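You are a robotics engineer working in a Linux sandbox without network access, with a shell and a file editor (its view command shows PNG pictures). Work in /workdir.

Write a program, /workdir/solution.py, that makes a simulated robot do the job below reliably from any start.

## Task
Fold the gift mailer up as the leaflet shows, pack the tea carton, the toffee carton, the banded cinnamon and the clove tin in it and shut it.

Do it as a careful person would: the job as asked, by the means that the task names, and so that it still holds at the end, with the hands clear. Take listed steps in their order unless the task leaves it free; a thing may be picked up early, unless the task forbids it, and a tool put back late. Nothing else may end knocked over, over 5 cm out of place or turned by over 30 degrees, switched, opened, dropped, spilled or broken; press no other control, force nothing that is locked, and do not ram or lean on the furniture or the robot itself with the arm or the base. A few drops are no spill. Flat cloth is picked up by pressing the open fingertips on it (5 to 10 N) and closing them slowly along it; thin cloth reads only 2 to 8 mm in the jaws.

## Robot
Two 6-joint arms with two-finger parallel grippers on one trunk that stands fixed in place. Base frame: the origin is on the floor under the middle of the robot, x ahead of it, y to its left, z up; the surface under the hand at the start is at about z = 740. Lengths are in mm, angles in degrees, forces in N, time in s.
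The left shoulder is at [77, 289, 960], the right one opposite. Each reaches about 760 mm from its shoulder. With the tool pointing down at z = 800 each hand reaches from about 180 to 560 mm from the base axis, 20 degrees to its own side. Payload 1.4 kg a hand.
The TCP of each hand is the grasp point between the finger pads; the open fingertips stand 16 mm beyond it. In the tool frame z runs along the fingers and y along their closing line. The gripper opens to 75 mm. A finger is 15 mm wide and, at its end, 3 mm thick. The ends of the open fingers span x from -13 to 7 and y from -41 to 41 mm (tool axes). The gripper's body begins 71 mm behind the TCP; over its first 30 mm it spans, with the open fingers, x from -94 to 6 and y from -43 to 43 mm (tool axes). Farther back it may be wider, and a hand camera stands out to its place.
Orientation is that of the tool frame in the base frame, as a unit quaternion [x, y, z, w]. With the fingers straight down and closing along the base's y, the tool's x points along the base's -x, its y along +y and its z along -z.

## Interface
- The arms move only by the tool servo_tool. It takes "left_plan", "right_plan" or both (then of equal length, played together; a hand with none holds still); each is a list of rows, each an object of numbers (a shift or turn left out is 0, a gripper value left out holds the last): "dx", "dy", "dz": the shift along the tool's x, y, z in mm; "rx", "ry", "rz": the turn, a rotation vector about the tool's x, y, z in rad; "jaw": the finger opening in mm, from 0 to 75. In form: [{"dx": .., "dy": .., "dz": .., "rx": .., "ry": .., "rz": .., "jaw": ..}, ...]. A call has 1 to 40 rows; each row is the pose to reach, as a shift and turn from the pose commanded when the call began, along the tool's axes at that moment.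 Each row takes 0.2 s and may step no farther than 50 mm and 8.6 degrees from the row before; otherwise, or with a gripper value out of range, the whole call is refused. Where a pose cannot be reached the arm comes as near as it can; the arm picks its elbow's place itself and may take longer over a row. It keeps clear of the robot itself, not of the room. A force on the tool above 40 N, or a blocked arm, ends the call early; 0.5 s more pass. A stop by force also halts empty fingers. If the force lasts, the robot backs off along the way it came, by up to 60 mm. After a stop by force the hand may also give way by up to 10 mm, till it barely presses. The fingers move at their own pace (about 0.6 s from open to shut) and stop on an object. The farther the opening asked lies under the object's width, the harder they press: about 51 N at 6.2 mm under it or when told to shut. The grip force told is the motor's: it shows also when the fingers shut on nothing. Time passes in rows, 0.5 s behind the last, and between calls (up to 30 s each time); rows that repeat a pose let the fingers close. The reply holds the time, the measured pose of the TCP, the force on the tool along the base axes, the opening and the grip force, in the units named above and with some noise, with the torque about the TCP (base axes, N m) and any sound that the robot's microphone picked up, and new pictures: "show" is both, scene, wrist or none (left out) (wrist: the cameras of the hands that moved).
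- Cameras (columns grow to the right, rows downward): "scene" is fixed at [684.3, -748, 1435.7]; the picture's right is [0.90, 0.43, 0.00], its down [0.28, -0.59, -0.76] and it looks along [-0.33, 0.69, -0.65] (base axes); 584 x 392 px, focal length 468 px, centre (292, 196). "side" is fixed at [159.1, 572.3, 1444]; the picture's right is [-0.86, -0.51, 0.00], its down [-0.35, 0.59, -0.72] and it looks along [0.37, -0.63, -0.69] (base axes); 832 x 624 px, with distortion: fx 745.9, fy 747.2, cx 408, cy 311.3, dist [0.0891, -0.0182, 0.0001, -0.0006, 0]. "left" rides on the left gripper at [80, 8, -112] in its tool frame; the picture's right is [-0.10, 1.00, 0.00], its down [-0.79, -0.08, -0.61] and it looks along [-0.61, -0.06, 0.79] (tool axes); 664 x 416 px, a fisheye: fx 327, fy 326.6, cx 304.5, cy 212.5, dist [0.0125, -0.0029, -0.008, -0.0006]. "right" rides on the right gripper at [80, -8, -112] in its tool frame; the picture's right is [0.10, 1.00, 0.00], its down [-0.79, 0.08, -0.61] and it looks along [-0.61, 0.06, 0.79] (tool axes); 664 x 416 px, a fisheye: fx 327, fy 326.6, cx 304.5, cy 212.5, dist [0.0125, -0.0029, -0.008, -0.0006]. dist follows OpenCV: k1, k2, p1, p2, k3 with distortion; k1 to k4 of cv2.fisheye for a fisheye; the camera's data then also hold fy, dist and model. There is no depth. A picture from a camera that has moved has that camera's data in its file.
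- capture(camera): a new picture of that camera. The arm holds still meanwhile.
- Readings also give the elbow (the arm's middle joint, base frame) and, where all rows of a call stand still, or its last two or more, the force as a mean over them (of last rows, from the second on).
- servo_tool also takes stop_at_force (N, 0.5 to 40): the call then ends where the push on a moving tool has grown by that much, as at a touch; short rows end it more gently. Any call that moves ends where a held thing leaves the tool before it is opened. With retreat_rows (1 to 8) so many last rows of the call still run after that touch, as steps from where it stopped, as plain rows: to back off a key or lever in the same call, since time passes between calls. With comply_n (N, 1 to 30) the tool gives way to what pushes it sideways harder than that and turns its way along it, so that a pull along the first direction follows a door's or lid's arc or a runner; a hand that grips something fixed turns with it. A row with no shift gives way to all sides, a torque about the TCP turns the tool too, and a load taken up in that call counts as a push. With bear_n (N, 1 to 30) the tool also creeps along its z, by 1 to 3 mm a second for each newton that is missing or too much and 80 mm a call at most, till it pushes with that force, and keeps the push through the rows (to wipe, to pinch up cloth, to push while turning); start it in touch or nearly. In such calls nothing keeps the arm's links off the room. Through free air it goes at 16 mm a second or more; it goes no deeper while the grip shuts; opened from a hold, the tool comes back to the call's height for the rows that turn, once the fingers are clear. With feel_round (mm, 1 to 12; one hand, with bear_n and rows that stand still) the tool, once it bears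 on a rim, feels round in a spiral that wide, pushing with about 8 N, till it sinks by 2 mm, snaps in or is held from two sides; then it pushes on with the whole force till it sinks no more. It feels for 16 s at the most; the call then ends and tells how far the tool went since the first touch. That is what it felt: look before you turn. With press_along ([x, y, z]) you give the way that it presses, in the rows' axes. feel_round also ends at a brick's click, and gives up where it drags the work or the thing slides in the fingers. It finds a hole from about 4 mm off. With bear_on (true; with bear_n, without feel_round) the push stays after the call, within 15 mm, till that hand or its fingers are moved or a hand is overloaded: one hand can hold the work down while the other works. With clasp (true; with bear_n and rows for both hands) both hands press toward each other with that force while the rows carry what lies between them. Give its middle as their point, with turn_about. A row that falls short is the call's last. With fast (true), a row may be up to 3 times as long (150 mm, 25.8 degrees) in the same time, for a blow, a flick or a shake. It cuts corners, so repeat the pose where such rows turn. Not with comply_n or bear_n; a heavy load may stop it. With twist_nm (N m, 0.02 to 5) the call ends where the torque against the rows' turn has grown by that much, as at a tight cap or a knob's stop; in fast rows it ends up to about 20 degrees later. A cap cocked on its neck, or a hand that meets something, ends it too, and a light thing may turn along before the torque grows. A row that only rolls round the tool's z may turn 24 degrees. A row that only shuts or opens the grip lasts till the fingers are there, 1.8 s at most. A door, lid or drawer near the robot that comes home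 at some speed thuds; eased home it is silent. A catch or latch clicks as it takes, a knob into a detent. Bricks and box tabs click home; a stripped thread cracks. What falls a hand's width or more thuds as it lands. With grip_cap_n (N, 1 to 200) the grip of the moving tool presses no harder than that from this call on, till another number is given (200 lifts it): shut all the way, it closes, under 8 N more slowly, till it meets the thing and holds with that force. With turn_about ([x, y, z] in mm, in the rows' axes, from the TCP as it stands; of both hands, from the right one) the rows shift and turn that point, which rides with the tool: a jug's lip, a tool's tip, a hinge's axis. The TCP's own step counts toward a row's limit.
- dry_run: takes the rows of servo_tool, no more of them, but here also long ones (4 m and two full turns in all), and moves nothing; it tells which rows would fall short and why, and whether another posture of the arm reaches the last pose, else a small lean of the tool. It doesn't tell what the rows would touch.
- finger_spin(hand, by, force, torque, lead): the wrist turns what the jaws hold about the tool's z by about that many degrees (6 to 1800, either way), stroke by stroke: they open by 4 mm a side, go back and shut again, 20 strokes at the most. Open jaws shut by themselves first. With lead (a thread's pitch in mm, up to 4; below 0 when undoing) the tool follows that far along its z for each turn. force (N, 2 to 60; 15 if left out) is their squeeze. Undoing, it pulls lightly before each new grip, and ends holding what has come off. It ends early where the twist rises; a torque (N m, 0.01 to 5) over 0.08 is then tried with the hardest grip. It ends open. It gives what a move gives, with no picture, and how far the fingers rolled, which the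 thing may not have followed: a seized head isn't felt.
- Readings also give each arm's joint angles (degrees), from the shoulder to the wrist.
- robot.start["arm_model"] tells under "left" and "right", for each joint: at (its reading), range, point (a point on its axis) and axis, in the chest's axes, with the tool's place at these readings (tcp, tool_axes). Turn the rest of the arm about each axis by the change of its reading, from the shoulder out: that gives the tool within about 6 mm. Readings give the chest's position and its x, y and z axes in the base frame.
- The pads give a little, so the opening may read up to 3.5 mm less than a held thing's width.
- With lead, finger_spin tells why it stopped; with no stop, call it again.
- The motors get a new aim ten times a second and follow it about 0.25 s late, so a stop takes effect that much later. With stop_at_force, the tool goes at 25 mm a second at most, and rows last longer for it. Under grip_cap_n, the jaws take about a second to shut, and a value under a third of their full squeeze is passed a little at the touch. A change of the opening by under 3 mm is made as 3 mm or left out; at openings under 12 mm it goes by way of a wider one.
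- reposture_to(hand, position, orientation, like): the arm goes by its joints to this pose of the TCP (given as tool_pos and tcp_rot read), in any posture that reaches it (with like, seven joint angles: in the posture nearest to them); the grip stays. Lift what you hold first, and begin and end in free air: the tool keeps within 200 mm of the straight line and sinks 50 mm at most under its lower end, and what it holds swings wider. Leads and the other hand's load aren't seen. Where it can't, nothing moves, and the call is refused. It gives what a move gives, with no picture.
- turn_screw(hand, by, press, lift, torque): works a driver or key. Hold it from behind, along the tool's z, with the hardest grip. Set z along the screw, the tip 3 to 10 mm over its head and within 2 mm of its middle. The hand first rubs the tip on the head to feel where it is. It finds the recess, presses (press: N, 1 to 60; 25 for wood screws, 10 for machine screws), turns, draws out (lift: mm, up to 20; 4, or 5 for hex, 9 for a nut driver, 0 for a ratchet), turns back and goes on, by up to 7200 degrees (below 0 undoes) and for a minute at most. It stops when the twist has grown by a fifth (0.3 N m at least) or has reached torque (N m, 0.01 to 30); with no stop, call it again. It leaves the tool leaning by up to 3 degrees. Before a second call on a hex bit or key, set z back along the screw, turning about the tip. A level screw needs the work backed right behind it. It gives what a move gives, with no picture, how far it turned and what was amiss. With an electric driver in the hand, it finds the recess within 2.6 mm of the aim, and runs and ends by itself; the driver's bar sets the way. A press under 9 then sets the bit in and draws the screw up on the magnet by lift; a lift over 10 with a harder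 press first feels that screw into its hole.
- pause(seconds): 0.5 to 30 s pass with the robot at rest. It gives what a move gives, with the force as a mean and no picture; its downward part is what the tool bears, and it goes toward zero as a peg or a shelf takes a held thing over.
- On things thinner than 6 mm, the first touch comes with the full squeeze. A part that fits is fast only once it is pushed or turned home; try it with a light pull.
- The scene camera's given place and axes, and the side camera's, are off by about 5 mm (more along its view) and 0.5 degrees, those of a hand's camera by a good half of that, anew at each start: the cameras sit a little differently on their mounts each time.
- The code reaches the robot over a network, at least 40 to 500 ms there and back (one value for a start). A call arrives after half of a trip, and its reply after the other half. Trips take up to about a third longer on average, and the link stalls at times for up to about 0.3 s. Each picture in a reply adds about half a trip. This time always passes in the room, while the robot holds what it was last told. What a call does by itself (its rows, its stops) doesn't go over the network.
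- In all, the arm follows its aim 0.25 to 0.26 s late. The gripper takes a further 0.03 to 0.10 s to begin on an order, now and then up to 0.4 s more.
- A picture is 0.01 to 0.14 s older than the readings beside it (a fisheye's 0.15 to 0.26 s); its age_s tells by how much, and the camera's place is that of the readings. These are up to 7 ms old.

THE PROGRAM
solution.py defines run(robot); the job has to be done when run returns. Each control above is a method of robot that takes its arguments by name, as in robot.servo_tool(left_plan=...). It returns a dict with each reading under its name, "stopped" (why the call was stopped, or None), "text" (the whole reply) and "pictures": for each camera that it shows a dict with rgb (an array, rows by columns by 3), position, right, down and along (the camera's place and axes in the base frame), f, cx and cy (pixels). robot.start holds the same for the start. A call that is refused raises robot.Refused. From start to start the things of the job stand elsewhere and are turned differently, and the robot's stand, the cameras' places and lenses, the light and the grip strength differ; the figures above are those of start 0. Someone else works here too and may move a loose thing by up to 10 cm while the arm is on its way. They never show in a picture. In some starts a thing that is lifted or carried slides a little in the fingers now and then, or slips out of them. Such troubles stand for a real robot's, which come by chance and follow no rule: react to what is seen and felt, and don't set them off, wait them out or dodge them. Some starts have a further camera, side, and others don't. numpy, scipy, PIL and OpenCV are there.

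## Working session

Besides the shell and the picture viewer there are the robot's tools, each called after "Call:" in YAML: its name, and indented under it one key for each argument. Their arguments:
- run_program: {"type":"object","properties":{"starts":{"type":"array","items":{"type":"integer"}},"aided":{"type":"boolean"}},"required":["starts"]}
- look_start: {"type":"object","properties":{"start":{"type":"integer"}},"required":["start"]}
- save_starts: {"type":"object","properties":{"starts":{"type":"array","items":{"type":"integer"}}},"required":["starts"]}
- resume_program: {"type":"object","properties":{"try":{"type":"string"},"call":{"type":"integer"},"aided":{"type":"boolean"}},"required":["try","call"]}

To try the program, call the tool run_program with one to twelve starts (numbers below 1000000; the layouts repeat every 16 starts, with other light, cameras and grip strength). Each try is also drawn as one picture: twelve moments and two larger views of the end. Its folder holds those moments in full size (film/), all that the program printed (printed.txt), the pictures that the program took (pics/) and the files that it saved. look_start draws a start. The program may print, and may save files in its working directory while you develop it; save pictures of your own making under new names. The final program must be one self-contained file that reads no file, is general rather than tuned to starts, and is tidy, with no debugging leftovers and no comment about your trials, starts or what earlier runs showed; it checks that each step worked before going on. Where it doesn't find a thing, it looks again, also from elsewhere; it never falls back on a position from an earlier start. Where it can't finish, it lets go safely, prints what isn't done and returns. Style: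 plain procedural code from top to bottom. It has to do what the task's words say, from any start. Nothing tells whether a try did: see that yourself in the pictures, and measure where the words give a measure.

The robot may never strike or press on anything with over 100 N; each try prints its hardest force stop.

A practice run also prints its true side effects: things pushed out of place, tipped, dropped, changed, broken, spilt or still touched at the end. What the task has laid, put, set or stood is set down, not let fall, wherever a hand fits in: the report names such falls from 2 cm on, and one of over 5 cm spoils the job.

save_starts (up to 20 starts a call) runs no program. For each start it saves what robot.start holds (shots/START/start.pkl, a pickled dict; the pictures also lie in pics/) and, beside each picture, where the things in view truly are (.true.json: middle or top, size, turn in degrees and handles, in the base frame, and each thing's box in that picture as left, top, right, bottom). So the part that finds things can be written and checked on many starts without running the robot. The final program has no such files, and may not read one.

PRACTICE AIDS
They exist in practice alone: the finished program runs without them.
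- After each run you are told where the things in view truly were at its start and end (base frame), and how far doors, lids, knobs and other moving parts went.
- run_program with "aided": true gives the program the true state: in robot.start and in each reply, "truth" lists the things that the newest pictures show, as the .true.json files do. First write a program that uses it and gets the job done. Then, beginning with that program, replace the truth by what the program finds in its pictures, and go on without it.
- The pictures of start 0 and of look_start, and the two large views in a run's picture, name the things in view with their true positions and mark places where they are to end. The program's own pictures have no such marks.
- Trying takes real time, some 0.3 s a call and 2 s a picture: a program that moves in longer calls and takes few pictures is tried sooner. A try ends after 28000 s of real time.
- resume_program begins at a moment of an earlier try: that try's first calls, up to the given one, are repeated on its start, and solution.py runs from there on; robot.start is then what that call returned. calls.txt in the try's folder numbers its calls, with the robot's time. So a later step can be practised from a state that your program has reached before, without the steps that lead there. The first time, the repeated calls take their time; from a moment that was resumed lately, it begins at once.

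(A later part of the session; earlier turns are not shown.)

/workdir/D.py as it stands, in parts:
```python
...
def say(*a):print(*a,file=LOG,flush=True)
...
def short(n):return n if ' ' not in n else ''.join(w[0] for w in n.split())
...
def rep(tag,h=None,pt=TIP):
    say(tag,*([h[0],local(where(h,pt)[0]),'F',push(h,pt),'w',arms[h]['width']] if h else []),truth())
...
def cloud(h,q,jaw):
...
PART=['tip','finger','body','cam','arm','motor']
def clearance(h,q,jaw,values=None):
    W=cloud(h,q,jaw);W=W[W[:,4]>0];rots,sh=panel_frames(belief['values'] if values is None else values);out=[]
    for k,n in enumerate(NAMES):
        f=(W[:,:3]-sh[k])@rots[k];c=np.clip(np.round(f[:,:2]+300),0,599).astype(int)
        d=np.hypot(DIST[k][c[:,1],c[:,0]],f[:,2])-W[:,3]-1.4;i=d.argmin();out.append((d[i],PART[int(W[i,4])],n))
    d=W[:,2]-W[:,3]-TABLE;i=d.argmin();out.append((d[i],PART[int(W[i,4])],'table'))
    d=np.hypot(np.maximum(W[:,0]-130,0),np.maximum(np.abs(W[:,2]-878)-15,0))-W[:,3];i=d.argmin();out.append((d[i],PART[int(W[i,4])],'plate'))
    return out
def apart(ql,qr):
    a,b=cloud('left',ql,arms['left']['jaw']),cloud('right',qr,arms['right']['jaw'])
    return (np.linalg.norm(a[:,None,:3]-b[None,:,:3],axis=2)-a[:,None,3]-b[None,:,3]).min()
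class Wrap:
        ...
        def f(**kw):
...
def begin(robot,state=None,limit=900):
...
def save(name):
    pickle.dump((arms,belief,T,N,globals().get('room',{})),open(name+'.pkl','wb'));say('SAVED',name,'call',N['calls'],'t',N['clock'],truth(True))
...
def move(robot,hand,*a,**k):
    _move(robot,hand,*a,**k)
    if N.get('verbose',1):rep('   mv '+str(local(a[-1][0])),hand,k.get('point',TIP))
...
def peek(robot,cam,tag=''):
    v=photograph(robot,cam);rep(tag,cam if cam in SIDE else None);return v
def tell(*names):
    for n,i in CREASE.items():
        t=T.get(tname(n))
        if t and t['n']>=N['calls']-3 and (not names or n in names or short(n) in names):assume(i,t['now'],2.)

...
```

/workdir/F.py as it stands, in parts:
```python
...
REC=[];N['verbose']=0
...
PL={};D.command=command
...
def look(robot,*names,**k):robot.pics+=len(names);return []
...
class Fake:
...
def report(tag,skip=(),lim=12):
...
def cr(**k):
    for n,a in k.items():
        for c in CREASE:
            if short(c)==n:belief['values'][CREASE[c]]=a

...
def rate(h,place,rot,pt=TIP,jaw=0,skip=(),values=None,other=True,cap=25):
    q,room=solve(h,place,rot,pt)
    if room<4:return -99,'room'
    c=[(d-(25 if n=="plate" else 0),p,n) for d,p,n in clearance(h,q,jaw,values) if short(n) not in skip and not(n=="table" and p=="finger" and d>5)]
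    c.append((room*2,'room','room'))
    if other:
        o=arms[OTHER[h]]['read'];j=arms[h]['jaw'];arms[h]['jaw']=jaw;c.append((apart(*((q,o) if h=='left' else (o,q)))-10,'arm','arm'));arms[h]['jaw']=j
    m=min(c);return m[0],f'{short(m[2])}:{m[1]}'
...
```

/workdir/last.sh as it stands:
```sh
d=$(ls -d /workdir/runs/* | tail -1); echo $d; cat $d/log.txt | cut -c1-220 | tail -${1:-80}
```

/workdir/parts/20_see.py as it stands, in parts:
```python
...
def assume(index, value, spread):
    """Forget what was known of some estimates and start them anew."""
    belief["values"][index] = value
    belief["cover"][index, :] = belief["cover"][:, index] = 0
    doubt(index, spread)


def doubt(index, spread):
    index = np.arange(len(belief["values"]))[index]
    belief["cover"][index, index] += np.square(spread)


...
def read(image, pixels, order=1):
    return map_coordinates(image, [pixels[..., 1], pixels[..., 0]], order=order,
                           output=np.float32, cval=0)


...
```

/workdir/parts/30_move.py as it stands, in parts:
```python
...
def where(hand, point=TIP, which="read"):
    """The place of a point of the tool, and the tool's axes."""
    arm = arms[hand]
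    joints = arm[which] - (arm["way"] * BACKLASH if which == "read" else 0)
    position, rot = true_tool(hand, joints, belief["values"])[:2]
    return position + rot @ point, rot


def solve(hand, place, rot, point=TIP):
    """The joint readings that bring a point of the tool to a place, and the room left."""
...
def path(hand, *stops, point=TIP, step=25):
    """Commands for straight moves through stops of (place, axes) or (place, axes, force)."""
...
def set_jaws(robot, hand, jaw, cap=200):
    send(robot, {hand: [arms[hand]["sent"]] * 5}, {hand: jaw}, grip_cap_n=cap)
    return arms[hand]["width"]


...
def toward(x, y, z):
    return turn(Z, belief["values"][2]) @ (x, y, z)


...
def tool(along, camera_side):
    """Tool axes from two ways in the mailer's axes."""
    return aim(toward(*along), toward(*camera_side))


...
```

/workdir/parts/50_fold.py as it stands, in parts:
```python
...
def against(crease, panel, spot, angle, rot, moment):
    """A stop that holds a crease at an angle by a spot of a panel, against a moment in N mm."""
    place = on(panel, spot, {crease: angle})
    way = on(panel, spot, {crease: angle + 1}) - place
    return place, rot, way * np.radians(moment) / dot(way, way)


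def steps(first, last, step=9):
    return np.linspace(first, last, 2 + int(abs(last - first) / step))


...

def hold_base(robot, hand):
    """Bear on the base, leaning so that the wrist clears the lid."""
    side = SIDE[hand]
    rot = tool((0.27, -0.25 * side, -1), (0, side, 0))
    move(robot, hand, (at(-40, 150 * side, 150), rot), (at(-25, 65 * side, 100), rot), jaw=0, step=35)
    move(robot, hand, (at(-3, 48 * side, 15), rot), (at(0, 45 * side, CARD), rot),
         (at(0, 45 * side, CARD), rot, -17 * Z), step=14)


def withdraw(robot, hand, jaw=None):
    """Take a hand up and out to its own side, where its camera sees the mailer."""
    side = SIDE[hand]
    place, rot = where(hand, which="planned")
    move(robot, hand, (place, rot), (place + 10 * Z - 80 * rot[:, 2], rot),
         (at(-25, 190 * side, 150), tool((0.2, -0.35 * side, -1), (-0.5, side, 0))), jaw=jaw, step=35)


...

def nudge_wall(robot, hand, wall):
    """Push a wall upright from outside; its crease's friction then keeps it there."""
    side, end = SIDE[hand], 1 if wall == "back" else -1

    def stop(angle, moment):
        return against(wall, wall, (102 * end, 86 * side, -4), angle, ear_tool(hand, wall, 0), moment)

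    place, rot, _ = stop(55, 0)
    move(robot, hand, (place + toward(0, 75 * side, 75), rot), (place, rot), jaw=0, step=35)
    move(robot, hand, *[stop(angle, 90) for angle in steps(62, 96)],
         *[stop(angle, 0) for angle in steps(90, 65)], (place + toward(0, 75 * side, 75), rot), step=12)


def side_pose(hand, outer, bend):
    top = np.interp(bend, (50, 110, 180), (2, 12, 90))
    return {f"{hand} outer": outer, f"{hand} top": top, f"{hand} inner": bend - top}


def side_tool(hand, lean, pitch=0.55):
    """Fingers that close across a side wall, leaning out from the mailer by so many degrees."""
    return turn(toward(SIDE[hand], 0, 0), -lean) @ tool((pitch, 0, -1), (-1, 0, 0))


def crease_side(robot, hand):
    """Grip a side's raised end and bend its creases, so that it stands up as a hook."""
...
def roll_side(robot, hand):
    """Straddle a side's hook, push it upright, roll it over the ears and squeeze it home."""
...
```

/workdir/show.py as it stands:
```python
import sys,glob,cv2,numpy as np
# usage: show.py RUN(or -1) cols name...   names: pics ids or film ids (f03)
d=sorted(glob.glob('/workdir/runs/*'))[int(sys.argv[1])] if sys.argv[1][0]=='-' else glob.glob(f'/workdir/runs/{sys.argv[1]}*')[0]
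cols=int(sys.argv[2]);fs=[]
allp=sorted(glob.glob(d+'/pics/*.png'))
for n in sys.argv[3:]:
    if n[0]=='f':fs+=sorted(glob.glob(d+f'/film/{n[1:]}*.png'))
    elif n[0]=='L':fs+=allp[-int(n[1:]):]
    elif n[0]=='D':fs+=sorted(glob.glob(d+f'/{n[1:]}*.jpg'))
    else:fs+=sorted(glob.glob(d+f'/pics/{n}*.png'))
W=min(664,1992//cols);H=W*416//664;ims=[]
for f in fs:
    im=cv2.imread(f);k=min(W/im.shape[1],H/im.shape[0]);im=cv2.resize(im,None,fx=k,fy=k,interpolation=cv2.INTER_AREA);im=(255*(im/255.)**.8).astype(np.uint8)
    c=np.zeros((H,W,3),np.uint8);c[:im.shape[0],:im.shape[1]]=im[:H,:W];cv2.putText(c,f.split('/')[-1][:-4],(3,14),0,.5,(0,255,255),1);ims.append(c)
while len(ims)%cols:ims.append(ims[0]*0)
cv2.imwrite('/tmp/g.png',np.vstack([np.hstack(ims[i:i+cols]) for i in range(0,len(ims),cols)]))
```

```bash
cd /workdir; ./last.sh 60 | cut -c1-230
```

```text
/workdir/runs/048_start4
 r [ -10.9 -186.3  150.7] F [ 0.1 -0.1  0. ] w 0.0 [393 -3 4] front=88? back=90 lfe=-14 lbe=-15 li=13 rfe=-14 rbe=-15 ri=23
hold r [  -5.6 -154.4    4.9] F [  0.3   0.9 -19.8] w 44.8 [393 -3 4] front=88? back=87 lfe=-14 lbe=-15? li=13 rfe=-14 rbe=-15 ri=23
ear rest l [ 13.6 177.2  83.9] F [-1.8  1.1  1.9] w 0.0 [393 -3 4] front=88? back=74 lfe=-14 lbe=87 li=13 rfe=-14 rbe=-15 ri=23
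ear rest l [-31.7 178.1  85. ] F [ 0.2 -1.  -0.7] w 0.0 [393 -3 4] front=81? back=74 lfe=93 lbe=87 li=13 rfe=-14 rbe=-15 ri=23
 l [-27.8 189.3 148.5] F [0.1 0.6 1.2] w 0.0 [393 -3 4] front=81? back=74 lfe=93 lbe=87 li=13 rfe=-14 rbe=-15? ri=23
  fit ['19le'] 326 0.4 [393 -3 4][394.9  -3.5   4.1] front=81?/81 back=74/74 lfe=93/93 lbe=87/87 li=13/13 rfe=-14/-14 rbe=-15?/-15 ri=23/23
hold l [ -7.1 154.3   5.6] F [  0.4  -1.1 -20.3] w 44.7 [393 -3 4] front=81? back=75 lfe=93 lbe=87 li=13 rfe=-14 rbe=-15? ri=23
ear rest r [  18.5 -176.3   91.6] F [-0.6 -0.2  0.4] w 0.0 [394 -3 4] front=81? back=72 lfe=93 lbe=87 li=13 rfe=-14? rbe=88 ri=23
ear rest r [ -35.7 -175.9   90.1] F [-0.1 -0.1  0.9] w 0.0 [394 -3 4] front=79? back=72 lfe=93 lbe=87 li=13 rfe=95 rbe=88 ri=23
SAVED e0 call 124 t 342.4 [394 -3 4][394.9  -3.5   4.1] front=79?/79 back=72/72 lfe=93/93 lbe=87/87 li=13/13 rfe=95/95 rbe=88/88 ri=23/23
nudged r [  86.1 -161.1  104.4] F [-0.4 -0.7  0.9] w 0.0 [395 -2 5] front=79? back=75 lfe=93 lbe=87 li=13 rfe=95? rbe=88 ri=23
nudged r [ -84.8 -161.5  111.4] F [-2.  -1.1  3. ] w 0.0 [395 -2 5] front=79? back=74 lfe=93 lbe=87 li=13 rfe=95 rbe=88? ri=23
 r [ -25.6 -189.1  148.3] F [-0.2 -0.2  0.9] w 0.0 [395 -2 5] front=79? back=74 lfe=93 lbe=87 li=13 rfe=95 rbe=88? ri=23
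  fit ['20ri'] 322 0.51 [395 -2 5][397.4  -2.7   4.7] front=79?/84 back=74/76 lfe=93/93 lbe=87/87 lt=1/2 li=13/13 rfe=95/95 rbe=88?/88 ri=23/24
SAVED e call 133 t 364.6 [395 -2 5][397.4  -2.7   4.7] front=79?/84 back=74/76 lfe=93/93 lbe=87/87 lt=1/2 li=13/13 rfe=95/95 rbe=88?/88 ri=23/24
at r [  -2.4 -189.4   28.9] F [ 0.4 -0.2  0.4] w 74.8 [395 -3 5] front=79? back=74 lfe=93 lbe=87 li=13 rfe=95 rbe=88 ri=23
gripped r [  -1.4 -187.3   30.4] F [-0.9 -1.5  1.6] w 2.2 [395 -3 5] front=79? back=74 lfe=93 lbe=87 li=13 rfe=95 rbe=88 ro=5 rt=8 ri=44
bent r [  -0.5 -163.4   34.9] F [ 0.6  0.2 -1.7] w 2.2 [395 -3 5] front=79? back=74 lfe=93 lbe=87 li=13 rfe=95 rbe=88 ro=6 rt=12 ri=95
lifted r [  -1.2 -141.3   98.3] F [-0.5  2.9 -1.5] w 2.4 [395 -2 5 t7] front=79? back=85 lfe=93 lbe=87 lo=7 li=13 rfe=95 rbe=88 ro=35 rt=6 ri=68
creased r [ -25.4 -189.9  148.7] F [-0.   0.1  0.2] w 40.3 [395 -3 5] front=79? back=74 lfe=93 lbe=87 li=13 rfe=95 rbe=88? ro=16? ri=48
  fit ['21ri', '22sc'] 680 0.57 [395 -3 5][398.   -1.7   4.8] front=79?/85 back=74/75 lfe=93/93 lbe=87/87 li=13/13 rfe=95/94 rbe=88?/88 ro=16?/17 ri=48/48
SAVED f call 145 t 392.9 [395 -3 5][398.   -1.7   4.8] front=79?/85 back=74/75 lfe=93/93 lbe=87/87 li=13/13 rfe=95/94 rbe=88?/88 ro=16?/17 ri=48/48
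```

```bash
cd /workdir; cat > /tmp/t9.py <<'E'
import sys;sys.path.insert(0,'/workdir')
from F import *
r=Fake(394,0,2,front=88,back=88,lfe=90,rfe=90,lbe=90,rbe=90,li=13,ri=23)
Q=[];_s=D.send
def s2(robot,plans,*a,**k):
    Q.extend(PL.get(c.tobytes()) for c in plans.get('right',[])[::3]);_s(robot,plans,*a,**k)
D.send=s2;r.clear=False
crease_side(r,'right');cr(ro=28,ri=46);roll_side(r,'right');Q=[q for q in Q if q is not None]
C=np.vstack([cloud('right',q,50) for q in Q])
def ap(q):
    a=cloud('left',q,0);d=(np.linalg.norm(a[:,None,:3]-C[None,:,:3],axis=2)-a[:,None,3]-C[None,:,3]);i,j=np.unravel_index(d.argmin(),d.shape);return round(d.min()),PART[int(a[i,4])],PART[int(C[j,4])]
R=[]
for u,v in((0,40),(0,55),(8,55)):
  for a in(.05,.15,.25,.35):
    for b in(.3,.5,.7,.9):
      for c in((0,1,0),(.3,1,0),(-.3,1,0)):
        rot=tool((a,-b,-1),c);x=rate('left',at(u,v,CARD),rot,skip=('base',),other=False)
        if x[0]>4:p=ap(solve('left',at(u,v,CARD),rot)[0]);R.append((min(x[0],p[0]-20),round(x[0]),x[1],p,u,v,a,b,c))
for x in sorted(R,key=lambda x:-x[0])[:12]:print(x)
for v in (40,60,75):
  for b in (.3,.55):
    rot=tool((0,-b,-1),(0,1,0));P=at(-57,v,45);print('grip',v,b,rate('left',P,rot,skip=('front',),other=False),ap(solve('left',P,rot)[0]))
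E
python3 /tmp/t9.py
```

```text
(np.float64(6.070911931526368), 6, 'front:body', (27, 'motor', 'motor'), 0, 55, 0.25, 0.5, (-0.3, 1, 0))
(-1, 5, 'tuck:motor', (19, 'motor', 'motor'), 0, 40, 0.15, 0.5, (0, 1, 0))
(-5, 6, 'front:body', (15, 'motor', 'motor'), 0, 40, 0.25, 0.5, (-0.3, 1, 0))
(-6, 11, 'lfe:finger', (14, 'motor', 'motor'), 0, 55, 0.15, 0.3, (0.3, 1, 0))
(-7, 10, 'tuck:motor', (13, 'motor', 'motor'), 8, 55, 0.15, 0.3, (0.3, 1, 0))
(-7, 7, 'lfe:body', (13, 'motor', 'motor'), 8, 55, 0.25, 0.3, (0.3, 1, 0))
(-8, 5, 'front:body', (12, 'motor', 'motor'), 0, 55, 0.35, 0.3, (0, 1, 0))
(-9, 7, 'front:body', (11, 'motor', 'motor'), 8, 55, 0.25, 0.3, (0, 1, 0))
(-10, 6, 'tuck:motor', (10, 'motor', 'motor'), 0, 55, 0.15, 0.3, (0, 1, 0))
(-11, 7, 'front:body', (9, 'motor', 'motor'), 0, 55, 0.25, 0.3, (0, 1, 0))
(-12, 10, 'front:body', (8, 'motor', 'motor'), 0, 55, 0.25, 0.3, (-0.3, 1, 0))
(-12, 7, 'front:body', (8, 'motor', 'motor'), 0, 55, 0.35, 0.3, (-0.3, 1, 0))
grip 40 0.3 (np.float64(39.883479149671174), 'tuck:motor') (-4, 'motor', 'motor')
grip 40 0.55 (np.float64(35.44331170133392), 'lfe:finger') (6, 'motor', 'motor')
grip 60 0.3 (np.float64(24.63038119226662), 'lfe:finger') (-7, 'motor', 'motor')
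grip 60 0.55 (np.float64(17.94616641736777), 'lfe:finger') (21, 'motor', 'motor')
grip 75 0.3 (np.float64(10.424358736412856), 'lfe:finger') (2, 'motor', 'motor')
grip 75 0.55 (np.float64(4.952230064457462), 'lfe:finger') (36, 'motor', 'motor')
```

```bash
cd /workdir; python3 - <<'E'
s=open('parts/50_fold.py').read()
a=s.index('def hold_base');b=s.index('def withdraw')
s=s[:a]+'''def hold_front(robot, hand):
    """Grip the front wall, set it upright and bear down on it."""
    side = SIDE[hand]
    rot = tool((0, -0.7 * side, -1), (0, side, 0))
    place = at(-56.5, 48 * side, 43)
    move(robot, hand, (place + toward(-5, 60 * side, 85), rot), (place + toward(-4, 0, 0), rot),
         jaw=45, step=30)
    width = set_jaws(robot, hand, 0, cap=35)
    move(robot, hand, (place, rot), (place, rot, -13 * Z))
    return width


'''+s[b:]
a=s.index('def nudge_wall');b=s.index('def side_pose')
s=s[:a]+'''def stand_lid_up(robot, hand):
    """Push the back wall upright by the tuck flap; its crease's friction then keeps it there."""
    side = SIDE[hand]
    rot = tool((0.15, -0.8 * side, -0.6), (-1, 0, 0))

    def stop(angle, moment):
        return against("back", "back", (262, 68 * side, -9), angle, rot, moment)

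    start = belief["values"][CREASE["back"]] - 7
    place = stop(start, 0)[0]
    move(robot, hand, (at(20, 175 * side, 250), rot), (place - 75 * rot[:, 2], rot), (place, rot),
         jaw=0, step=35)
    move(robot, hand, *[stop(angle, 90) for angle in steps(start, 93, 3)], step=12)
    place = stop(83, 0)[0]
    move(robot, hand, (place, rot), (place - 75 * rot[:, 2], rot), (at(0, 175 * side, 250), rot))


'''+s[b:]
open('parts/50_fold.py','w').write(s)
E
cat > /tmp/t4.py <<'E'
import sys;sys.path.insert(0,'/workdir')
from F import *
for x,yaw in ((380,-3),(400,4)):
 for h in ('right','left'):
  r=Fake(x,0,yaw,front=80,back=72,lfe=90,rfe=90,lbe=90,rbe=90,li=13,ri=23);o=OTHER[h];c=h[0]
  withdraw(r,'left');withdraw(r,'right');REC.clear()
  hold_front(r,o);report('hold');cr(front=90)
  stand_lid_up(r,h);report('lid');cr(back=88)
  crease_side(r,h);report('crease',skip=(c+'i',c+'t'));cr(**{c+'o':28,c+'i':46});withdraw(r,h);report('wd');roll_side(r,h);report('roll',skip=(c+'i',c+'t',c+'o'))
E
python3 /tmp/t4.py
```

```text
hold l n=22 room 46(J4) apart 156 | front finger -1@10
lid r n=43 room 31(J4) apart 114 | tuck finger -1@25
crease r n=62 room 25(J3) apart 24
wd r n=17 room 41(J3) apart 153
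roll r n=53 room 21(J3) apart 67 | rfe finger -1@51 | rbe finger 1@51
hold r n=22 room 44(J3) apart 151 | front finger -1@10
lid l n=43 room 22(J4) apart 114 | tuck finger -1@25
crease l n=62 room 33(J3) apart 29
wd l n=17 room 43(J3) apart 153
roll l n=53 room 23(J5) apart 67 | lfe finger -1@52 | lbe finger 1@51
hold l n=22 room 48(J3) apart 150 | front finger -1@10
lid r n=43 room 16(J4) apart 114 | tuck finger -1@25
crease r n=62 room 33(J4) apart 34
wd r n=17 room 43(J4) apart 153
roll r n=53 room 24(J5) apart 67 | rfe finger -1@51 | rbe finger 1@51
hold r n=22 room 45(J4) apart 156 | front finger -1@10
lid l n=43 room 31(J4) apart 114 | tuck finger -1@25
crease l n=62 room 29(J3) apart 29
wd l n=17 room 44(J4) apart 153
roll l n=53 room 24(J3) apart 67 | lfe finger -1@52 | lbe finger 1@51
```

```bash
cd /workdir; cat > solution.py <<'E'
import sys; sys.path.insert(0,'/workdir')
from D import *
def run(robot):
    robot=begin(robot,'048_start4/e',limit=1500);N['verbose']=0
    try:
        h='right'
        withdraw(robot,'left');look(robot,'left');rep(('hold',hold_front(robot,'left')),'left');assume(CREASE['front'],90,2)
        stand_lid_up(robot,h);withdraw(robot,h);assume(CREASE['back'],87,5);doubt(PLACE,(2,2,1));look(robot,h)
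        crease_side(robot,h);withdraw(robot,h);peek(robot,h,'creased');tell()
        doubt(PLACE,(3,3,1));look(robot,h,'scene')
        save('f');N['verbose']=1
        roll_side(robot,h);peek(robot,'right');save('g')
    except Trouble as e:say('TROUBLE',e)
E
```

```text
(no output)
```

Call:
resume_program:
  try: "048_start4"
  call: 133
  aided: true

```text
start 4: the program ran to its end; ended at 446 s after 38 calls; force stops 0; side effects: gift front is still touched; gift right side is still touched; gift right inner is still touched; picture: runs/049_start4/film.png
truly, at the start (base frame, mm): gift mailer middle [456.0, -7.0, 741.0], turned -88.0 degrees; tea carton middle [565.0, 373.0, 750.0], turned 68.0 degrees; gift mailer inside top [460.0, -7.0, 743.0], turned -88.0 degrees; toffee carton middle [311.0, 275.0, 749.0], turned 109.0 degrees; banded cinnamon middle [339.0, -291.0, 749.0], turned 128.0 degrees; clove tin middle [448.0, -308.0, 749.0], turned 89.0 degrees; gift mailer left front ear middle [364.0, 114.0, 741.0], turned to -0.0 degrees (shut 90.0, open 0.0); gift mailer left inner wall middle [447.0, 197.0, 741.0], turned to 0.0 degrees (shut 90.0, open 0.0); gift mailer left wall top middle [449.0, 163.0, 741.0], turned to 0.0 degrees (shut 90.0, open 0.0); gift mailer right front ear middle [375.0, -135.0, 741.0], turned to -0.0 degrees (shut 90.0, open 0.0); gift mailer left outer wall middle [450.0, 128.0, 741.0], turned to -0.0 degrees (shut 90.0, open 0.0); gift mailer front wall middle [368.0, -11.0, 741.0], turned to 0.0 degrees (shut 90.0, open 0.0); gift mailer right outer wall middle [462.0, -142.0, 741.0], turned to -0.0 degrees (shut 90.0, open 0.0); gift mailer right wall top middle [463.0, -176.0, 741.0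], turned to 0.0 degrees (shut 90.0, open 0.0); gift mailer right inner wall middle [465.0, -211.0, 741.0], turned to 0.0 degrees (shut 90.0, open 0.0); gift mailer left back ear middle [537.0, 122.0, 741.0], turned to 0.0 degrees (shut 90.0, open 0.0)
truly, at the end (base frame, mm): gift mailer middle [393.0, -1.0, 741.0], turned -85.0 degrees; tea carton middle [565.0, 373.0, 750.0], turned 68.0 degrees; gift mailer inside top [397.0, -1.0, 743.0], turned -85.0 degrees; toffee carton middle [311.0, 275.0, 749.0], turned 109.0 degrees; banded cinnamon middle [339.0, -291.0, 749.0], turned 128.0 degrees; clove tin middle [448.0, -308.0, 749.0], turned 89.0 degrees; gift mailer right inner wall middle [401.0, -97.0, 777.0], turned to 120.9 degrees (shut 90.0, open 0.0); gift mailer right outer wall middle [402.0, -104.0, 773.0], turned to 90.4 degrees (shut 90.0, open 0.0); gift mailer right wall top middle [401.0, -100.0, 806.0], turned to 58.6 degrees (shut 90.0, open 0.0); gift mailer right front ear middle [370.0, -103.0, 771.0], turned to 89.9 degrees (shut 90.0, open 0.0); gift mailer right back ear middle [434.0, -98.0, 772.0], turned to 89.9 degrees (shut 90.0, open 0.0); gift mailer left front ear middle [354.0, 95.0, 771.0], turned to 92.6 degrees (shut 90.0, open 0.0); gift mailer front wall middle [337.0, -6.0, 773.0], turned to 91.0 degrees (shut 90.0, open 0.0); gift mailer left back ear middle [417.0, 103.0, 772.0], turned to 86.9 degrees (shut 90.0, open 0.0); gift mailer right lid wing middle [462.0, -111.0, 860.0], turned to -0.1 degrees (shut 90.0, open 0.0); gift mailer left outer wall middle [382.0, 134.0, 742.0], turned to 0.1 degrees (shut 90.0, open 0.0)
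truly, parts that move: gift mailer left front ear turns from 90 (shut) to 0 (open) degrees: -0 at the start, -14.5 to 155.5 on the way, 92.6 at the end; gift mailer left inner wall turns from 90 (shut) to 0 (open) degrees: 0 at the start, 0 to 13.3 on the way, 13.3 at the end; gift mailer left wall top turns from 90 (shut) to 0 (open) degrees: 0 at the start, -1.3 to 1.4 on the way, 1.2 at the end; gift mailer right front ear turns from 90 (shut) to 0 (open) degrees: -0 at the start, -14.5 to 158.6 on the way, 89.9 at the end; gift mailer left outer wall turns from 90 (shut) to 0 (open) degrees: -0 at the start, -0.1 to 0.9 on the way, 0.1 at the end; gift mailer front wall turns from 90 (shut) to 0 (open) degrees: 0 at the start, 0 to 91.3 on the way, 91 at the end; gift mailer right outer wall turns from 90 (shut) to 0 (open) degrees: -0 at the start, -1.3 to 90.5 on the way, 90.4 at the end; gift mailer right wall top turns from 90 (shut) to 0 (open) degrees: 0 at the start, 0 to 58.6 on the way, 58.6 at the end
```

```bash
cd /workdir; ./last.sh 60 | cut -c1-230
```

```text
/workdir/runs/049_start4
  fit ['21le'] 314 0.49 [395 -2 5][397.2  -3.1   4.7] front=79?/85 back=75/76 lfe=93/93 lbe=87/87 lt=1/2 li=13/14 rfe=95/95 rbe=88/88 ri=23/24
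('hold', 2.7) l [-57.2  49.8  41.6] F [  0.   -0.7 -14. ] w 2.7 [392 -1 5] front=91 back=75 lfe=93 lbe=87 li=13 rfe=95 rbe=88? ri=23
  fit ['22ri'] 286 0.45 [392 -1 5][395.7  -2.6   4.2] front=91/90 back=89/90 lfe=93/93 lbe=87/87 lt=1/2 li=13?/14 rfe=95?/95 rbe=88?/88 ri=23/24
at r [  -0.3 -189.2   30.6] F [ 0.4 -0.2  0.1] w 74.5 [392 -1 5] front=91 back=89 lfe=93 lbe=87 li=13? rfe=95 rbe=88 ri=23
gripped r [   4.  -192.2   33.1] F [-0.7  0.1  0.3] w 2.4 [393 -1 5] front=91 back=88 lfe=93 lbe=87 li=13? rfe=95 rbe=88 rt=8 ri=50
bent r [   4.  -159.5   38.3] F [-0.3 -0.2 -1.2] w 2.4 [393 -1 5] front=91 back=88 lfe=93 lbe=87 li=13? rfe=95 rbe=88 rt=10 ri=102
lifted r [   3.7 -127.9   93.9] F [-1.5  1.1  0.3] w 2.4 [392 -1 5] front=91 back=87 lfe=93 lbe=87 li=13? rfe=95 rbe=88 ro=55 rt=3 ri=55
creased r [ -25.5 -189.3  149.1] F [-0.2  0.1  0.8] w 40.5 [392 -1 5] front=91 back=88 lfe=93 lbe=87 li=13? rfe=94? rbe=88? ro=24? ri=52
  fit ['23ri', '24sc'] 560 0.55 [392 -1 5][395.   -1.3   4.2] front=91/91 back=88/89 lfe=93/93 lbe=87/87 li=13?/14 rfe=94?/94 rbe=88?/88 ro=24?/25 rt=1?/2 ri=52/52
SAVED f call 155 t 421.1 [392 -1 5][395.   -1.3   4.2] front=91/91 back=88/89 lfe=93/93 lbe=87/87 li=13?/14 rfe=94?/94 rbe=88?/88 ro=24?/25 rt=1?/2 ri=52/52
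   mv [   0.  -230.5   48.4] r [  -1.8 -230.    48.6] F [ 0.3  0.4 -0.7] w 52.4 [392 -1 5] front=91 back=88 lfe=93 lbe=87 li=13? rfe=94? rbe=88? ro=24 ri=52
   mv [  -0.  -173.9   55.8] r [   0.5 -174.6   56.4] F [ 0.8  0.6 -0.1] w 52.4 [392 -1 5] front=91 back=88 lfe=93 lbe=87 li=13? rfe=94 rbe=88 ro=34 ri=60
   mv [  -0.  -150.2   68. ] r [  -0.1 -148.2   70.3] F [-0.   0.3  0.1] w 52.4 [392 -1 5] front=91 back=88 lfe=93 lbe=87 li=13? rfe=94 rbe=88 ro=43 ri=72
   mv [  -0.  -124.4   73.3] r [  -0.8 -123.5   82.2] F [ 1.8  3.9 -2.8] w 52.2 [393 -1 5] front=91 back=88 lfe=93 lbe=87 li=13? rfe=94 rbe=88 ro=64 ri=58
   mv [   0.  -102.6   72.4] r [ -1.3 -98.2  74.7] F [-0.4  1.  -1. ] w 49.3 [393 -1 5] front=91 back=88 lfe=93 lbe=87 li=13? rfe=94 rbe=89 ro=87 ri=52
   mv [ -0.  -89.1  68.1] r [ -2.3 -89.7  65.3] F [ 0.8  3.  -2.5] w 49.3 [393 -1 5] front=91 back=88 lfe=93 lbe=87 li=13? rfe=94 rbe=90 ro=90 ri=71
   mv [  0.  -85.2  60.3] r [ -1.  -86.4  58.5] F [ 0.6  2.9 -3.1] w 46.3 [393 -1 5] front=91 back=88 lfe=93 lbe=87 li=13? rfe=94 rbe=90 ro=90 ri=88
   mv [ -0.  -85.6  52.1] r [ -0.  -85.4  49.9] F [-0.3  2.6 -1.8] w 42.4 [393 -1 5] front=91 back=88 lfe=93 lbe=87 li=13? rfe=94 rbe=90 ro=90 ri=108
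   mv [ -0.  -87.3  42.7] r [  0.6 -87.7  43.4] F [ 0.4  3.  -3.1] w 34.2 [393 -1 5] front=91 back=88 lfe=93 lbe=87 li=13? rfe=94 rbe=90 ro=90 ri=123
   mv [  0.  -91.1  34.1] r [  1.5 -90.6  36.1] F [ 0.8  3.1 -3.7] w 27.7 [393 -1 5] front=91 back=88 lfe=93 lbe=87 li=13? rfe=93 rbe=90 ro=90 ri=139
   mv [   0. -100.   26.] r [  2.  -95.5  33.6] F [ 2.9  3.4 -9.6] w 15.7 [393 -1 5] front=91 back=87 lfe=93 lbe=87 li=13? rfe=90 rbe=90 ro=90 rt=34 ri=132
   mv [   0. -100.   23.] r [  0.9 -98.3  30.4] F [  3.5   3.8 -18. ] w 9.2 [393 -1 5] front=91 back=87 lfe=93 lbe=87 li=13? rfe=90 rbe=90 ro=90 rt=54 ri=124
   mv [   0. -100.   23.] r [  0.8 -98.7  29.6] F [  4.8   4.1 -20.9] w 8.5 [393 -1 5] front=91 back=87 lfe=93 lbe=87 li=13? rfe=90 rbe=90 ro=90 rt=58 ri=121
 r [  0.8 -98.7  29.6] F [  4.8   4.1 -20.9] w 8.5 [393 -1 5] front=91 back=87 lfe=93 lbe=87 li=13? rfe=90 rbe=90 ro=90 rt=59 ri=121
SAVED g call 171 t 445.4 [393 -1 5][395.   -1.3   4.2] front=91/91 back=87/89 lfe=93/93 lbe=87/87 li=13?/14 rfe=90/94 rbe=90/88 ro=90/25 rt=59/2 ri=121/52
```

```bash
cd /workdir
cat > /tmp/t4.py <<'E'
import sys;sys.path.insert(0,'/workdir')
from F import *
r=Fake(394,0,4,front=90,back=88,lfe=90,rfe=90,lbe=90,rbe=90,li=13,ro=90,rt=60,ri=120)
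hold_front(r,'left');REC.clear()
for u,z,p in((0,30,.55),(25,25,.9),(30,14,1.05),(35,14,1.05),(35,20,1.2),(35,25,1.4)):
    q,room=solve('right',at(u,-100,z),side_tool('right',0,p));arms['right']['jaw']=10
    print(u,z,p,round(room),round(apart(arms['left']['read'],q)),[(round(c[0]),c[1],short(c[2])) for c in sorted(clearance('right',q,10))[:9]])
E
python3 /tmp/t4.py; python3 show.py 049 2 f11 L3
```

```text
0 30 0.55 53 67 [(0, 'finger', 'ro'), (1, 'finger', 'rt'), (1, 'finger', 'ri'), (4, 'finger', 'rfe'), (7, 'finger', 'rbe'), (19, 'finger', 'rw'), (19, 'finger', 'lid'), (24, 'finger', 'front'), (26, 'motor', 'tuck')]
25 25 0.9 45 68 [(0, 'finger', 'ro'), (1, 'finger', 'rt'), (1, 'finger', 'ri'), (4, 'finger', 'rbe'), (4, 'finger', 'rfe'), (18, 'finger', 'rw'), (18, 'finger', 'lid'), (26, 'finger', 'front'), (28, 'finger', 'back')]
30 14 1.05 42 70 [(0, 'finger', 'ro'), (1, 'finger', 'rt'), (1, 'finger', 'ri'), (4, 'finger', 'rbe'), (4, 'finger', 'rfe'), (18, 'body', 'front'), (20, 'finger', 'base'), (21, 'cam', 'table'), (21, 'finger', 'rw')]
35 14 1.05 43 71 [(0, 'finger', 'ro'), (1, 'finger', 'rt'), (1, 'finger', 'ri'), (4, 'finger', 'rbe'), (4, 'finger', 'rfe'), (16, 'finger', 'rw'), (16, 'finger', 'lid'), (20, 'finger', 'back'), (20, 'finger', 'base')]
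35 20 1.2 40 69 [(0, 'finger', 'ro'), (1, 'finger', 'ri'), (1, 'finger', 'rt'), (4, 'finger', 'rbe'), (4, 'finger', 'rfe'), (16, 'cam', 'table'), (19, 'body', 'front'), (23, 'finger', 'back'), (24, 'finger', 'rw')]
35 25 1.4 37 68 [(0, 'finger', 'ro'), (1, 'finger', 'ri'), (1, 'finger', 'rt'), (4, 'finger', 'rbe'), (4, 'finger', 'rfe'), (9, 'cam', 'table'), (16, 'body', 'front'), (25, 'finger', 'back'), (27, 'finger', 'lid')]
```

View /tmp/g.png

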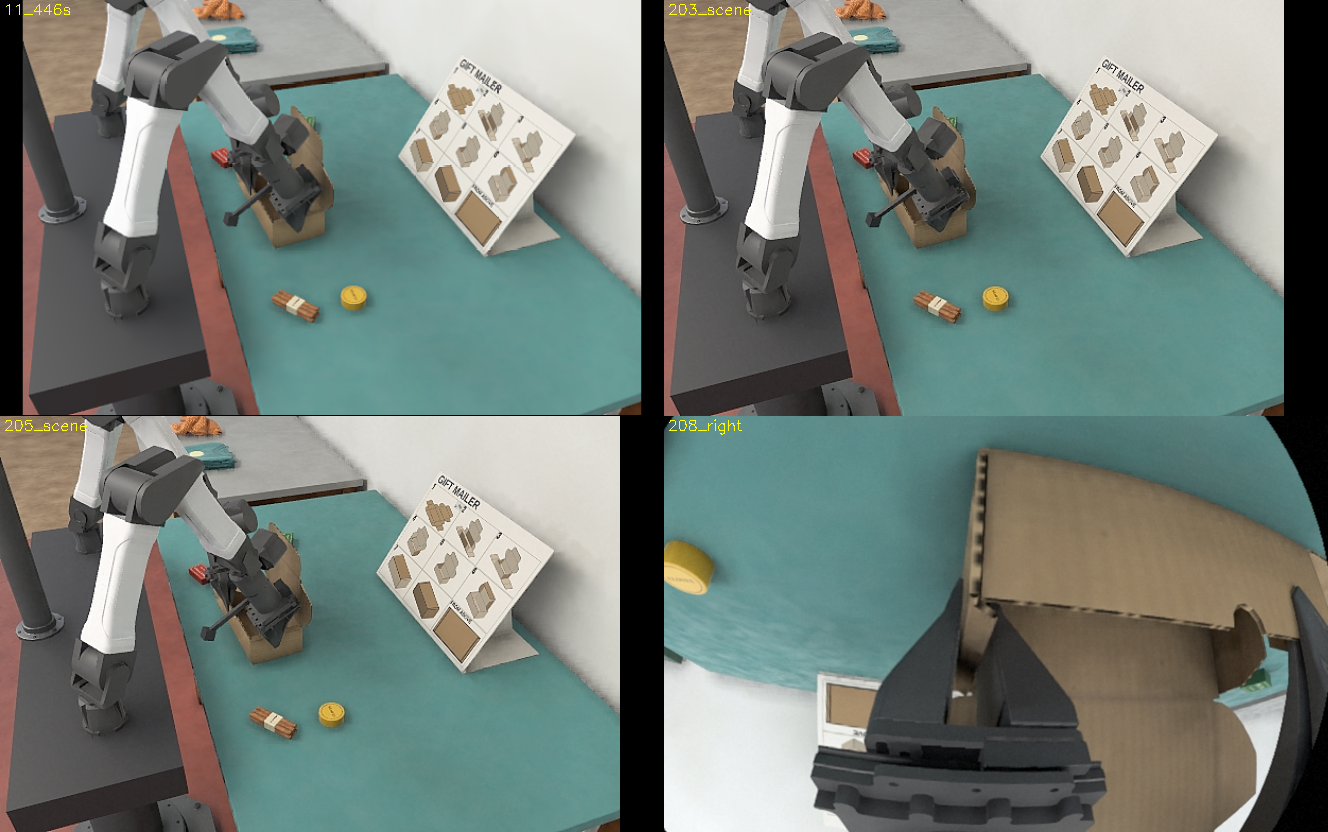

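```bash
cd /workdir; cat > solution.py <<'E'
import sys; sys.path.insert(0,'/workdir')
from D import *
def run(robot):
    robot=begin(robot,'049_start4/g',limit=600);N['verbose']=1
    try:
        h='right';side=-1
        p,R=where(h);move(robot,h,(p,R,toward(0,2,-3)),jaw=14,settle=3);peek(robot,'right')
        R=side_tool(h,0,1.05)
        move(robot,h,(at(32,-98.5,24),R,toward(0,2,0)),step=10);peek(robot,'right')
        move(robot,h,(at(32,-98.5,14),R,toward(0,2,0)),step=5);peek(robot,'right')
        pt=np.array([4,0,-71.]);p,_=where(h,pt)
        for f in(8,15,22):
            move(robot,h,(p,R,toward(0,2,-f)),point=pt);peek(robot,'right')
        set_jaws(robot,h,0,cap=15);peek(robot,'right');peek(robot,'scene')
        save('h')
        robot.pause(seconds=8)
        set_jaws(robot,h,40);peek(robot,'right')
        move(robot,h,(p,R),(p+10*Z-70*R[:,2],R),point=pt);peek(robot,'right');withdraw(robot,h);peek(robot,'right')
    except Trouble as e:say('TROUBLE',e)
E
```

```text
(no output)
```

Call:
resume_program:
  try: "049_start4"
  call: 171
  aided: true

```text
start 4: the program ran to its end; ended at 476 s after 22 calls; force stops 0; side effects: gift front is still touched; picture: runs/050_start4/film.png
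truly, at the start (base frame, mm): gift mailer middle [456.0, -7.0, 741.0], turned -88.0 degrees; tea carton middle [565.0, 373.0, 750.0], turned 68.0 degrees; gift mailer inside top [460.0, -7.0, 743.0], turned -88.0 degrees; toffee carton middle [311.0, 275.0, 749.0], turned 109.0 degrees; banded cinnamon middle [339.0, -291.0, 749.0], turned 128.0 degrees; clove tin middle [448.0, -308.0, 749.0], turned 89.0 degrees; gift mailer left front ear middle [364.0, 114.0, 741.0], turned to -0.0 degrees (shut 90.0, open 0.0); gift mailer left inner wall middle [447.0, 197.0, 741.0], turned to 0.0 degrees (shut 90.0, open 0.0); gift mailer left wall top middle [449.0, 163.0, 741.0], turned to 0.0 degrees (shut 90.0, open 0.0); gift mailer right front ear middle [375.0, -135.0, 741.0], turned to -0.0 degrees (shut 90.0, open 0.0); gift mailer left outer wall middle [450.0, 128.0, 741.0], turned to -0.0 degrees (shut 90.0, open 0.0); gift mailer front wall middle [368.0, -11.0, 741.0], turned to 0.0 degrees (shut 90.0, open 0.0); gift mailer right outer wall middle [462.0, -142.0, 741.0], turned to -0.0 degrees (shut 90.0, open 0.0); gift mailer right wall top middle [463.0, -176.0, 741.0], turned to 0.0 degrees (shut 90.0, open 0.0); gift mailer right inner wall middle [465.0, -211.0, 741.0], turned to 0.0 degrees (shut 90.0, open 0.0); gift mailer left back ear middle [537.0, 122.0, 741.0], turned to 0.0 degrees (shut 90.0, open 0.0)
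truly, at the end (base frame, mm): gift mailer middle [397.0, 1.0, 742.0], turned -84.0 degrees; tea carton middle [565.0, 373.0, 750.0], turned 68.0 degrees; gift mailer inside top [401.0, 2.0, 743.0], turned -84.0 degrees; toffee carton middle [311.0, 275.0, 749.0], turned 109.0 degrees; banded cinnamon middle [339.0, -291.0, 749.0], turned 128.0 degrees; clove tin middle [448.0, -308.0, 749.0], turned 89.0 degrees; gift mailer left front ear middle [356.0, 96.0, 771.0], turned to 92.5 degrees (shut 90.0, open 0.0); gift mailer front wall middle [341.0, -5.0, 773.0], turned to 90.5 degrees (shut 90.0, open 0.0); gift mailer left back ear middle [420.0, 105.0, 773.0], turned to 86.8 degrees (shut 90.0, open 0.0); gift mailer left outer wall middle [383.0, 135.0, 742.0], turned to 0.1 degrees (shut 90.0, open 0.0); gift mailer right wall top middle [412.0, -141.0, 795.0], turned to 33.7 degrees (shut 90.0, open 0.0); gift mailer back wall middle [455.0, 7.0, 773.0], turned to 86.4 degrees (shut 90.0, open 0.0); gift mailer right inner wall middle [409.0, -112.0, 808.0], turned to 75.4 degrees (shut 90.0, open 0.0); gift mailer left wall top middle [379.0, 170.0, 742.0], turned to 1.1 degrees (shut 90.0, open 0.0); gift mailer right lid wing middle [472.0, -107.0, 860.0], turned to -0.1 degrees (shut 90.0, open 0.0); gift mailer left lid wing middle [448.0, 122.0, 860.0], turned to 0.3 degrees (shut 90.0, open 0.0)
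truly, parts that move: gift mailer left front ear turns from 90 (shut) to 0 (open) degrees: -0 at the start, -0 to 92.6 on the way, 92.5 at the end; gift mailer left inner wall turns from 90 (shut) to 0 (open) degrees: 0 at the start, 0 to 13.3 on the way, 13.3 at the end; gift mailer left wall top turns from 90 (shut) to 0 (open) degrees: 0 at the start, 0 to 1.4 on the way, 1.1 at the end; gift mailer right front ear turns from 90 (shut) to 0 (open) degrees: -0 at the start, -0 to 94.6 on the way, 89.1 at the end; gift mailer left outer wall turns from 90 (shut) to 0 (open) degrees: -0 at the start, -0.1 to 0.1 on the way, 0.1 at the end; gift mailer front wall turns from 90 (shut) to 0 (open) degrees: 0 at the start, 0 to 91.3 on the way, 90.5 at the end; gift mailer right outer wall turns from 90 (shut) to 0 (open) degrees: -0 at the start, -0 to 90.5 on the way, 51.8 at the end; gift mailer right wall top turns from 90 (shut) to 0 (open) degrees: 0 at the start, 0 to 60.1 on the way, 33.7 at the end
```

```bash
cd /workdir; ./last.sh 60 | cut -c1-230 | sed 's/front=.*rbe=[0-9?]*//'
```

```text
/workdir/runs/050_start4
   mv [  0.8 -98.7  29.6] r [ -4.4 -97.3  18.1] F [-2.   0.9  3.6] w 14.1 [393 -1 5]  ro=90 rt=50 ri=124
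 r [ -4.4 -97.3  18.1] F [-2.   0.9  3.6] w 14.1 [393 -1 5]  ro=90 rt=50 ri=124
   mv [ 32.  -98.5  24. ] r [ 13.4 -94.9  15.3] F [ 6.7  1.5 -5. ] w 14.1 [397 2 7]  ro=90 rt=51 ri=123
 r [ 13.4 -94.9  15.3] F [ 6.7  1.5 -5. ] w 14.1 [397 2 7]  ro=90 rt=51 ri=123
   mv [ 32.  -98.5  14. ] r [ 19.1 -93.7  15.2] F [ 9.7  2.2 -9.8] w 14.0 [399 4 8]  ro=90 rt=53 ri=122
 r [ 19.1 -93.7  15.2] F [ 9.7  2.2 -9.8] w 14.0 [399 4 8]  ro=90 rt=53 ri=122
   mv [-45.2 -95.7  74. ] r [-47.6 -95.1  72.3] F [ 0.2  1.  -6. ] w 13.6 [399 4 8]  ro=90 rt=53 ri=122
 r [ 18.2 -94.6  15.1] F [ 0.4  0.3 -3.6] w 13.6 [399 4 8]  ro=90 rt=53 ri=122
   mv [-45.2 -95.7  74. ] r [-49.2 -95.   71.4] F [ -0.5   0.5 -12.4] w 13.7 [399 4 8]  ro=90 rt=53 ri=122
 r [ 16.6 -94.   14.3] F [ 1.2 -0.2 -9. ] w 13.7 [399 4 8]  ro=90 rt=53 ri=122
   mv [-45.2 -95.7  74. ] r [-50.6 -95.8  70.1] F [ -0.9   0.5 -18.6] w 13.7 [399 4 8]  ro=90 rt=53 ri=122
 r [ 14.9 -95.2  12.5] F [  2.   -0.4 -14.1] w 13.7 [399 4 8]  ro=90 rt=53 ri=122
 r [ 14.9 -96.2  12.5] F [  2.1  -0.2 -14.3] w 10.6 [399 3 8]  ro=90 rt=57 ri=121
 [399 3 8]  ro=90 rt=57 ri=121
SAVED h call 186 t 457.6 [399 3 8][395.   -1.3   4.2] /88 ro=90/25 rt=57/2 ri=121/52
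 r [ 11.9 -92.3  11.2] F [  4.   -0.3 -16.7] w 39.3 [399 3 7]  ro=89 rt=56 ri=103
   mv [-95.9 -95.7 132.3] r [-94.9 -95.9 135.3] F [ 1.5  0.5 -2.4] w 39.5 [397 1 6]  ro=52 rt=34 ri=76
 r [-28.  -95.9  79.4] F [ 1.1  0.2 -1.2] w 39.5 [397 1 6]  ro=52 rt=34 ri=76
   mv [ -25. -190.  150.] r [ -25.7 -190.5  147.8] F [-0.   0.1  0.4] w 39.5 [397 1 6]  ro=52? rt=34 ri=75
 r [ -25.7 -190.5  147.8] F [-0.   0.1  0.4] w 39.5 [397 1 6]  ro=52? rt=34 ri=75
```

```bash
cd /workdir; ls runs/050_start4/pics | grep png | tr '\n' ' '; python3 - <<'E'
import cv2,glob,numpy as np
fs=sorted(glob.glob('/workdir/runs/050_start4/pics/*.png'))
r=[f for f in fs if 'right' in f];s=[f for f in fs if 'scene' in f][-1]
ims=[]
for f in (r[-9],r[-6],r[-4]):
    im=cv2.imread(f)[130:400,170:440];ims.append(cv2.resize(im,(675,675),interpolation=cv2.INTER_CUBIC))
im=cv2.imread(s)[120:260,180:320];ims.append(cv2.resize(im,(675,675),interpolation=cv2.INTER_CUBIC))
g=np.vstack([np.hstack(ims[:2]),np.hstack(ims[2:])]);cv2.imwrite('/tmp/g.png',(255*(g/255.)**.55).astype(np.uint8))
E
```

```text
211_right.png 213_right.png 215_right.png 217_right.png 219_right.png 222_right.png 224_right.png 226_right.png 227_scene.png 230_right.png 232_right.png 234_right.png 
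```

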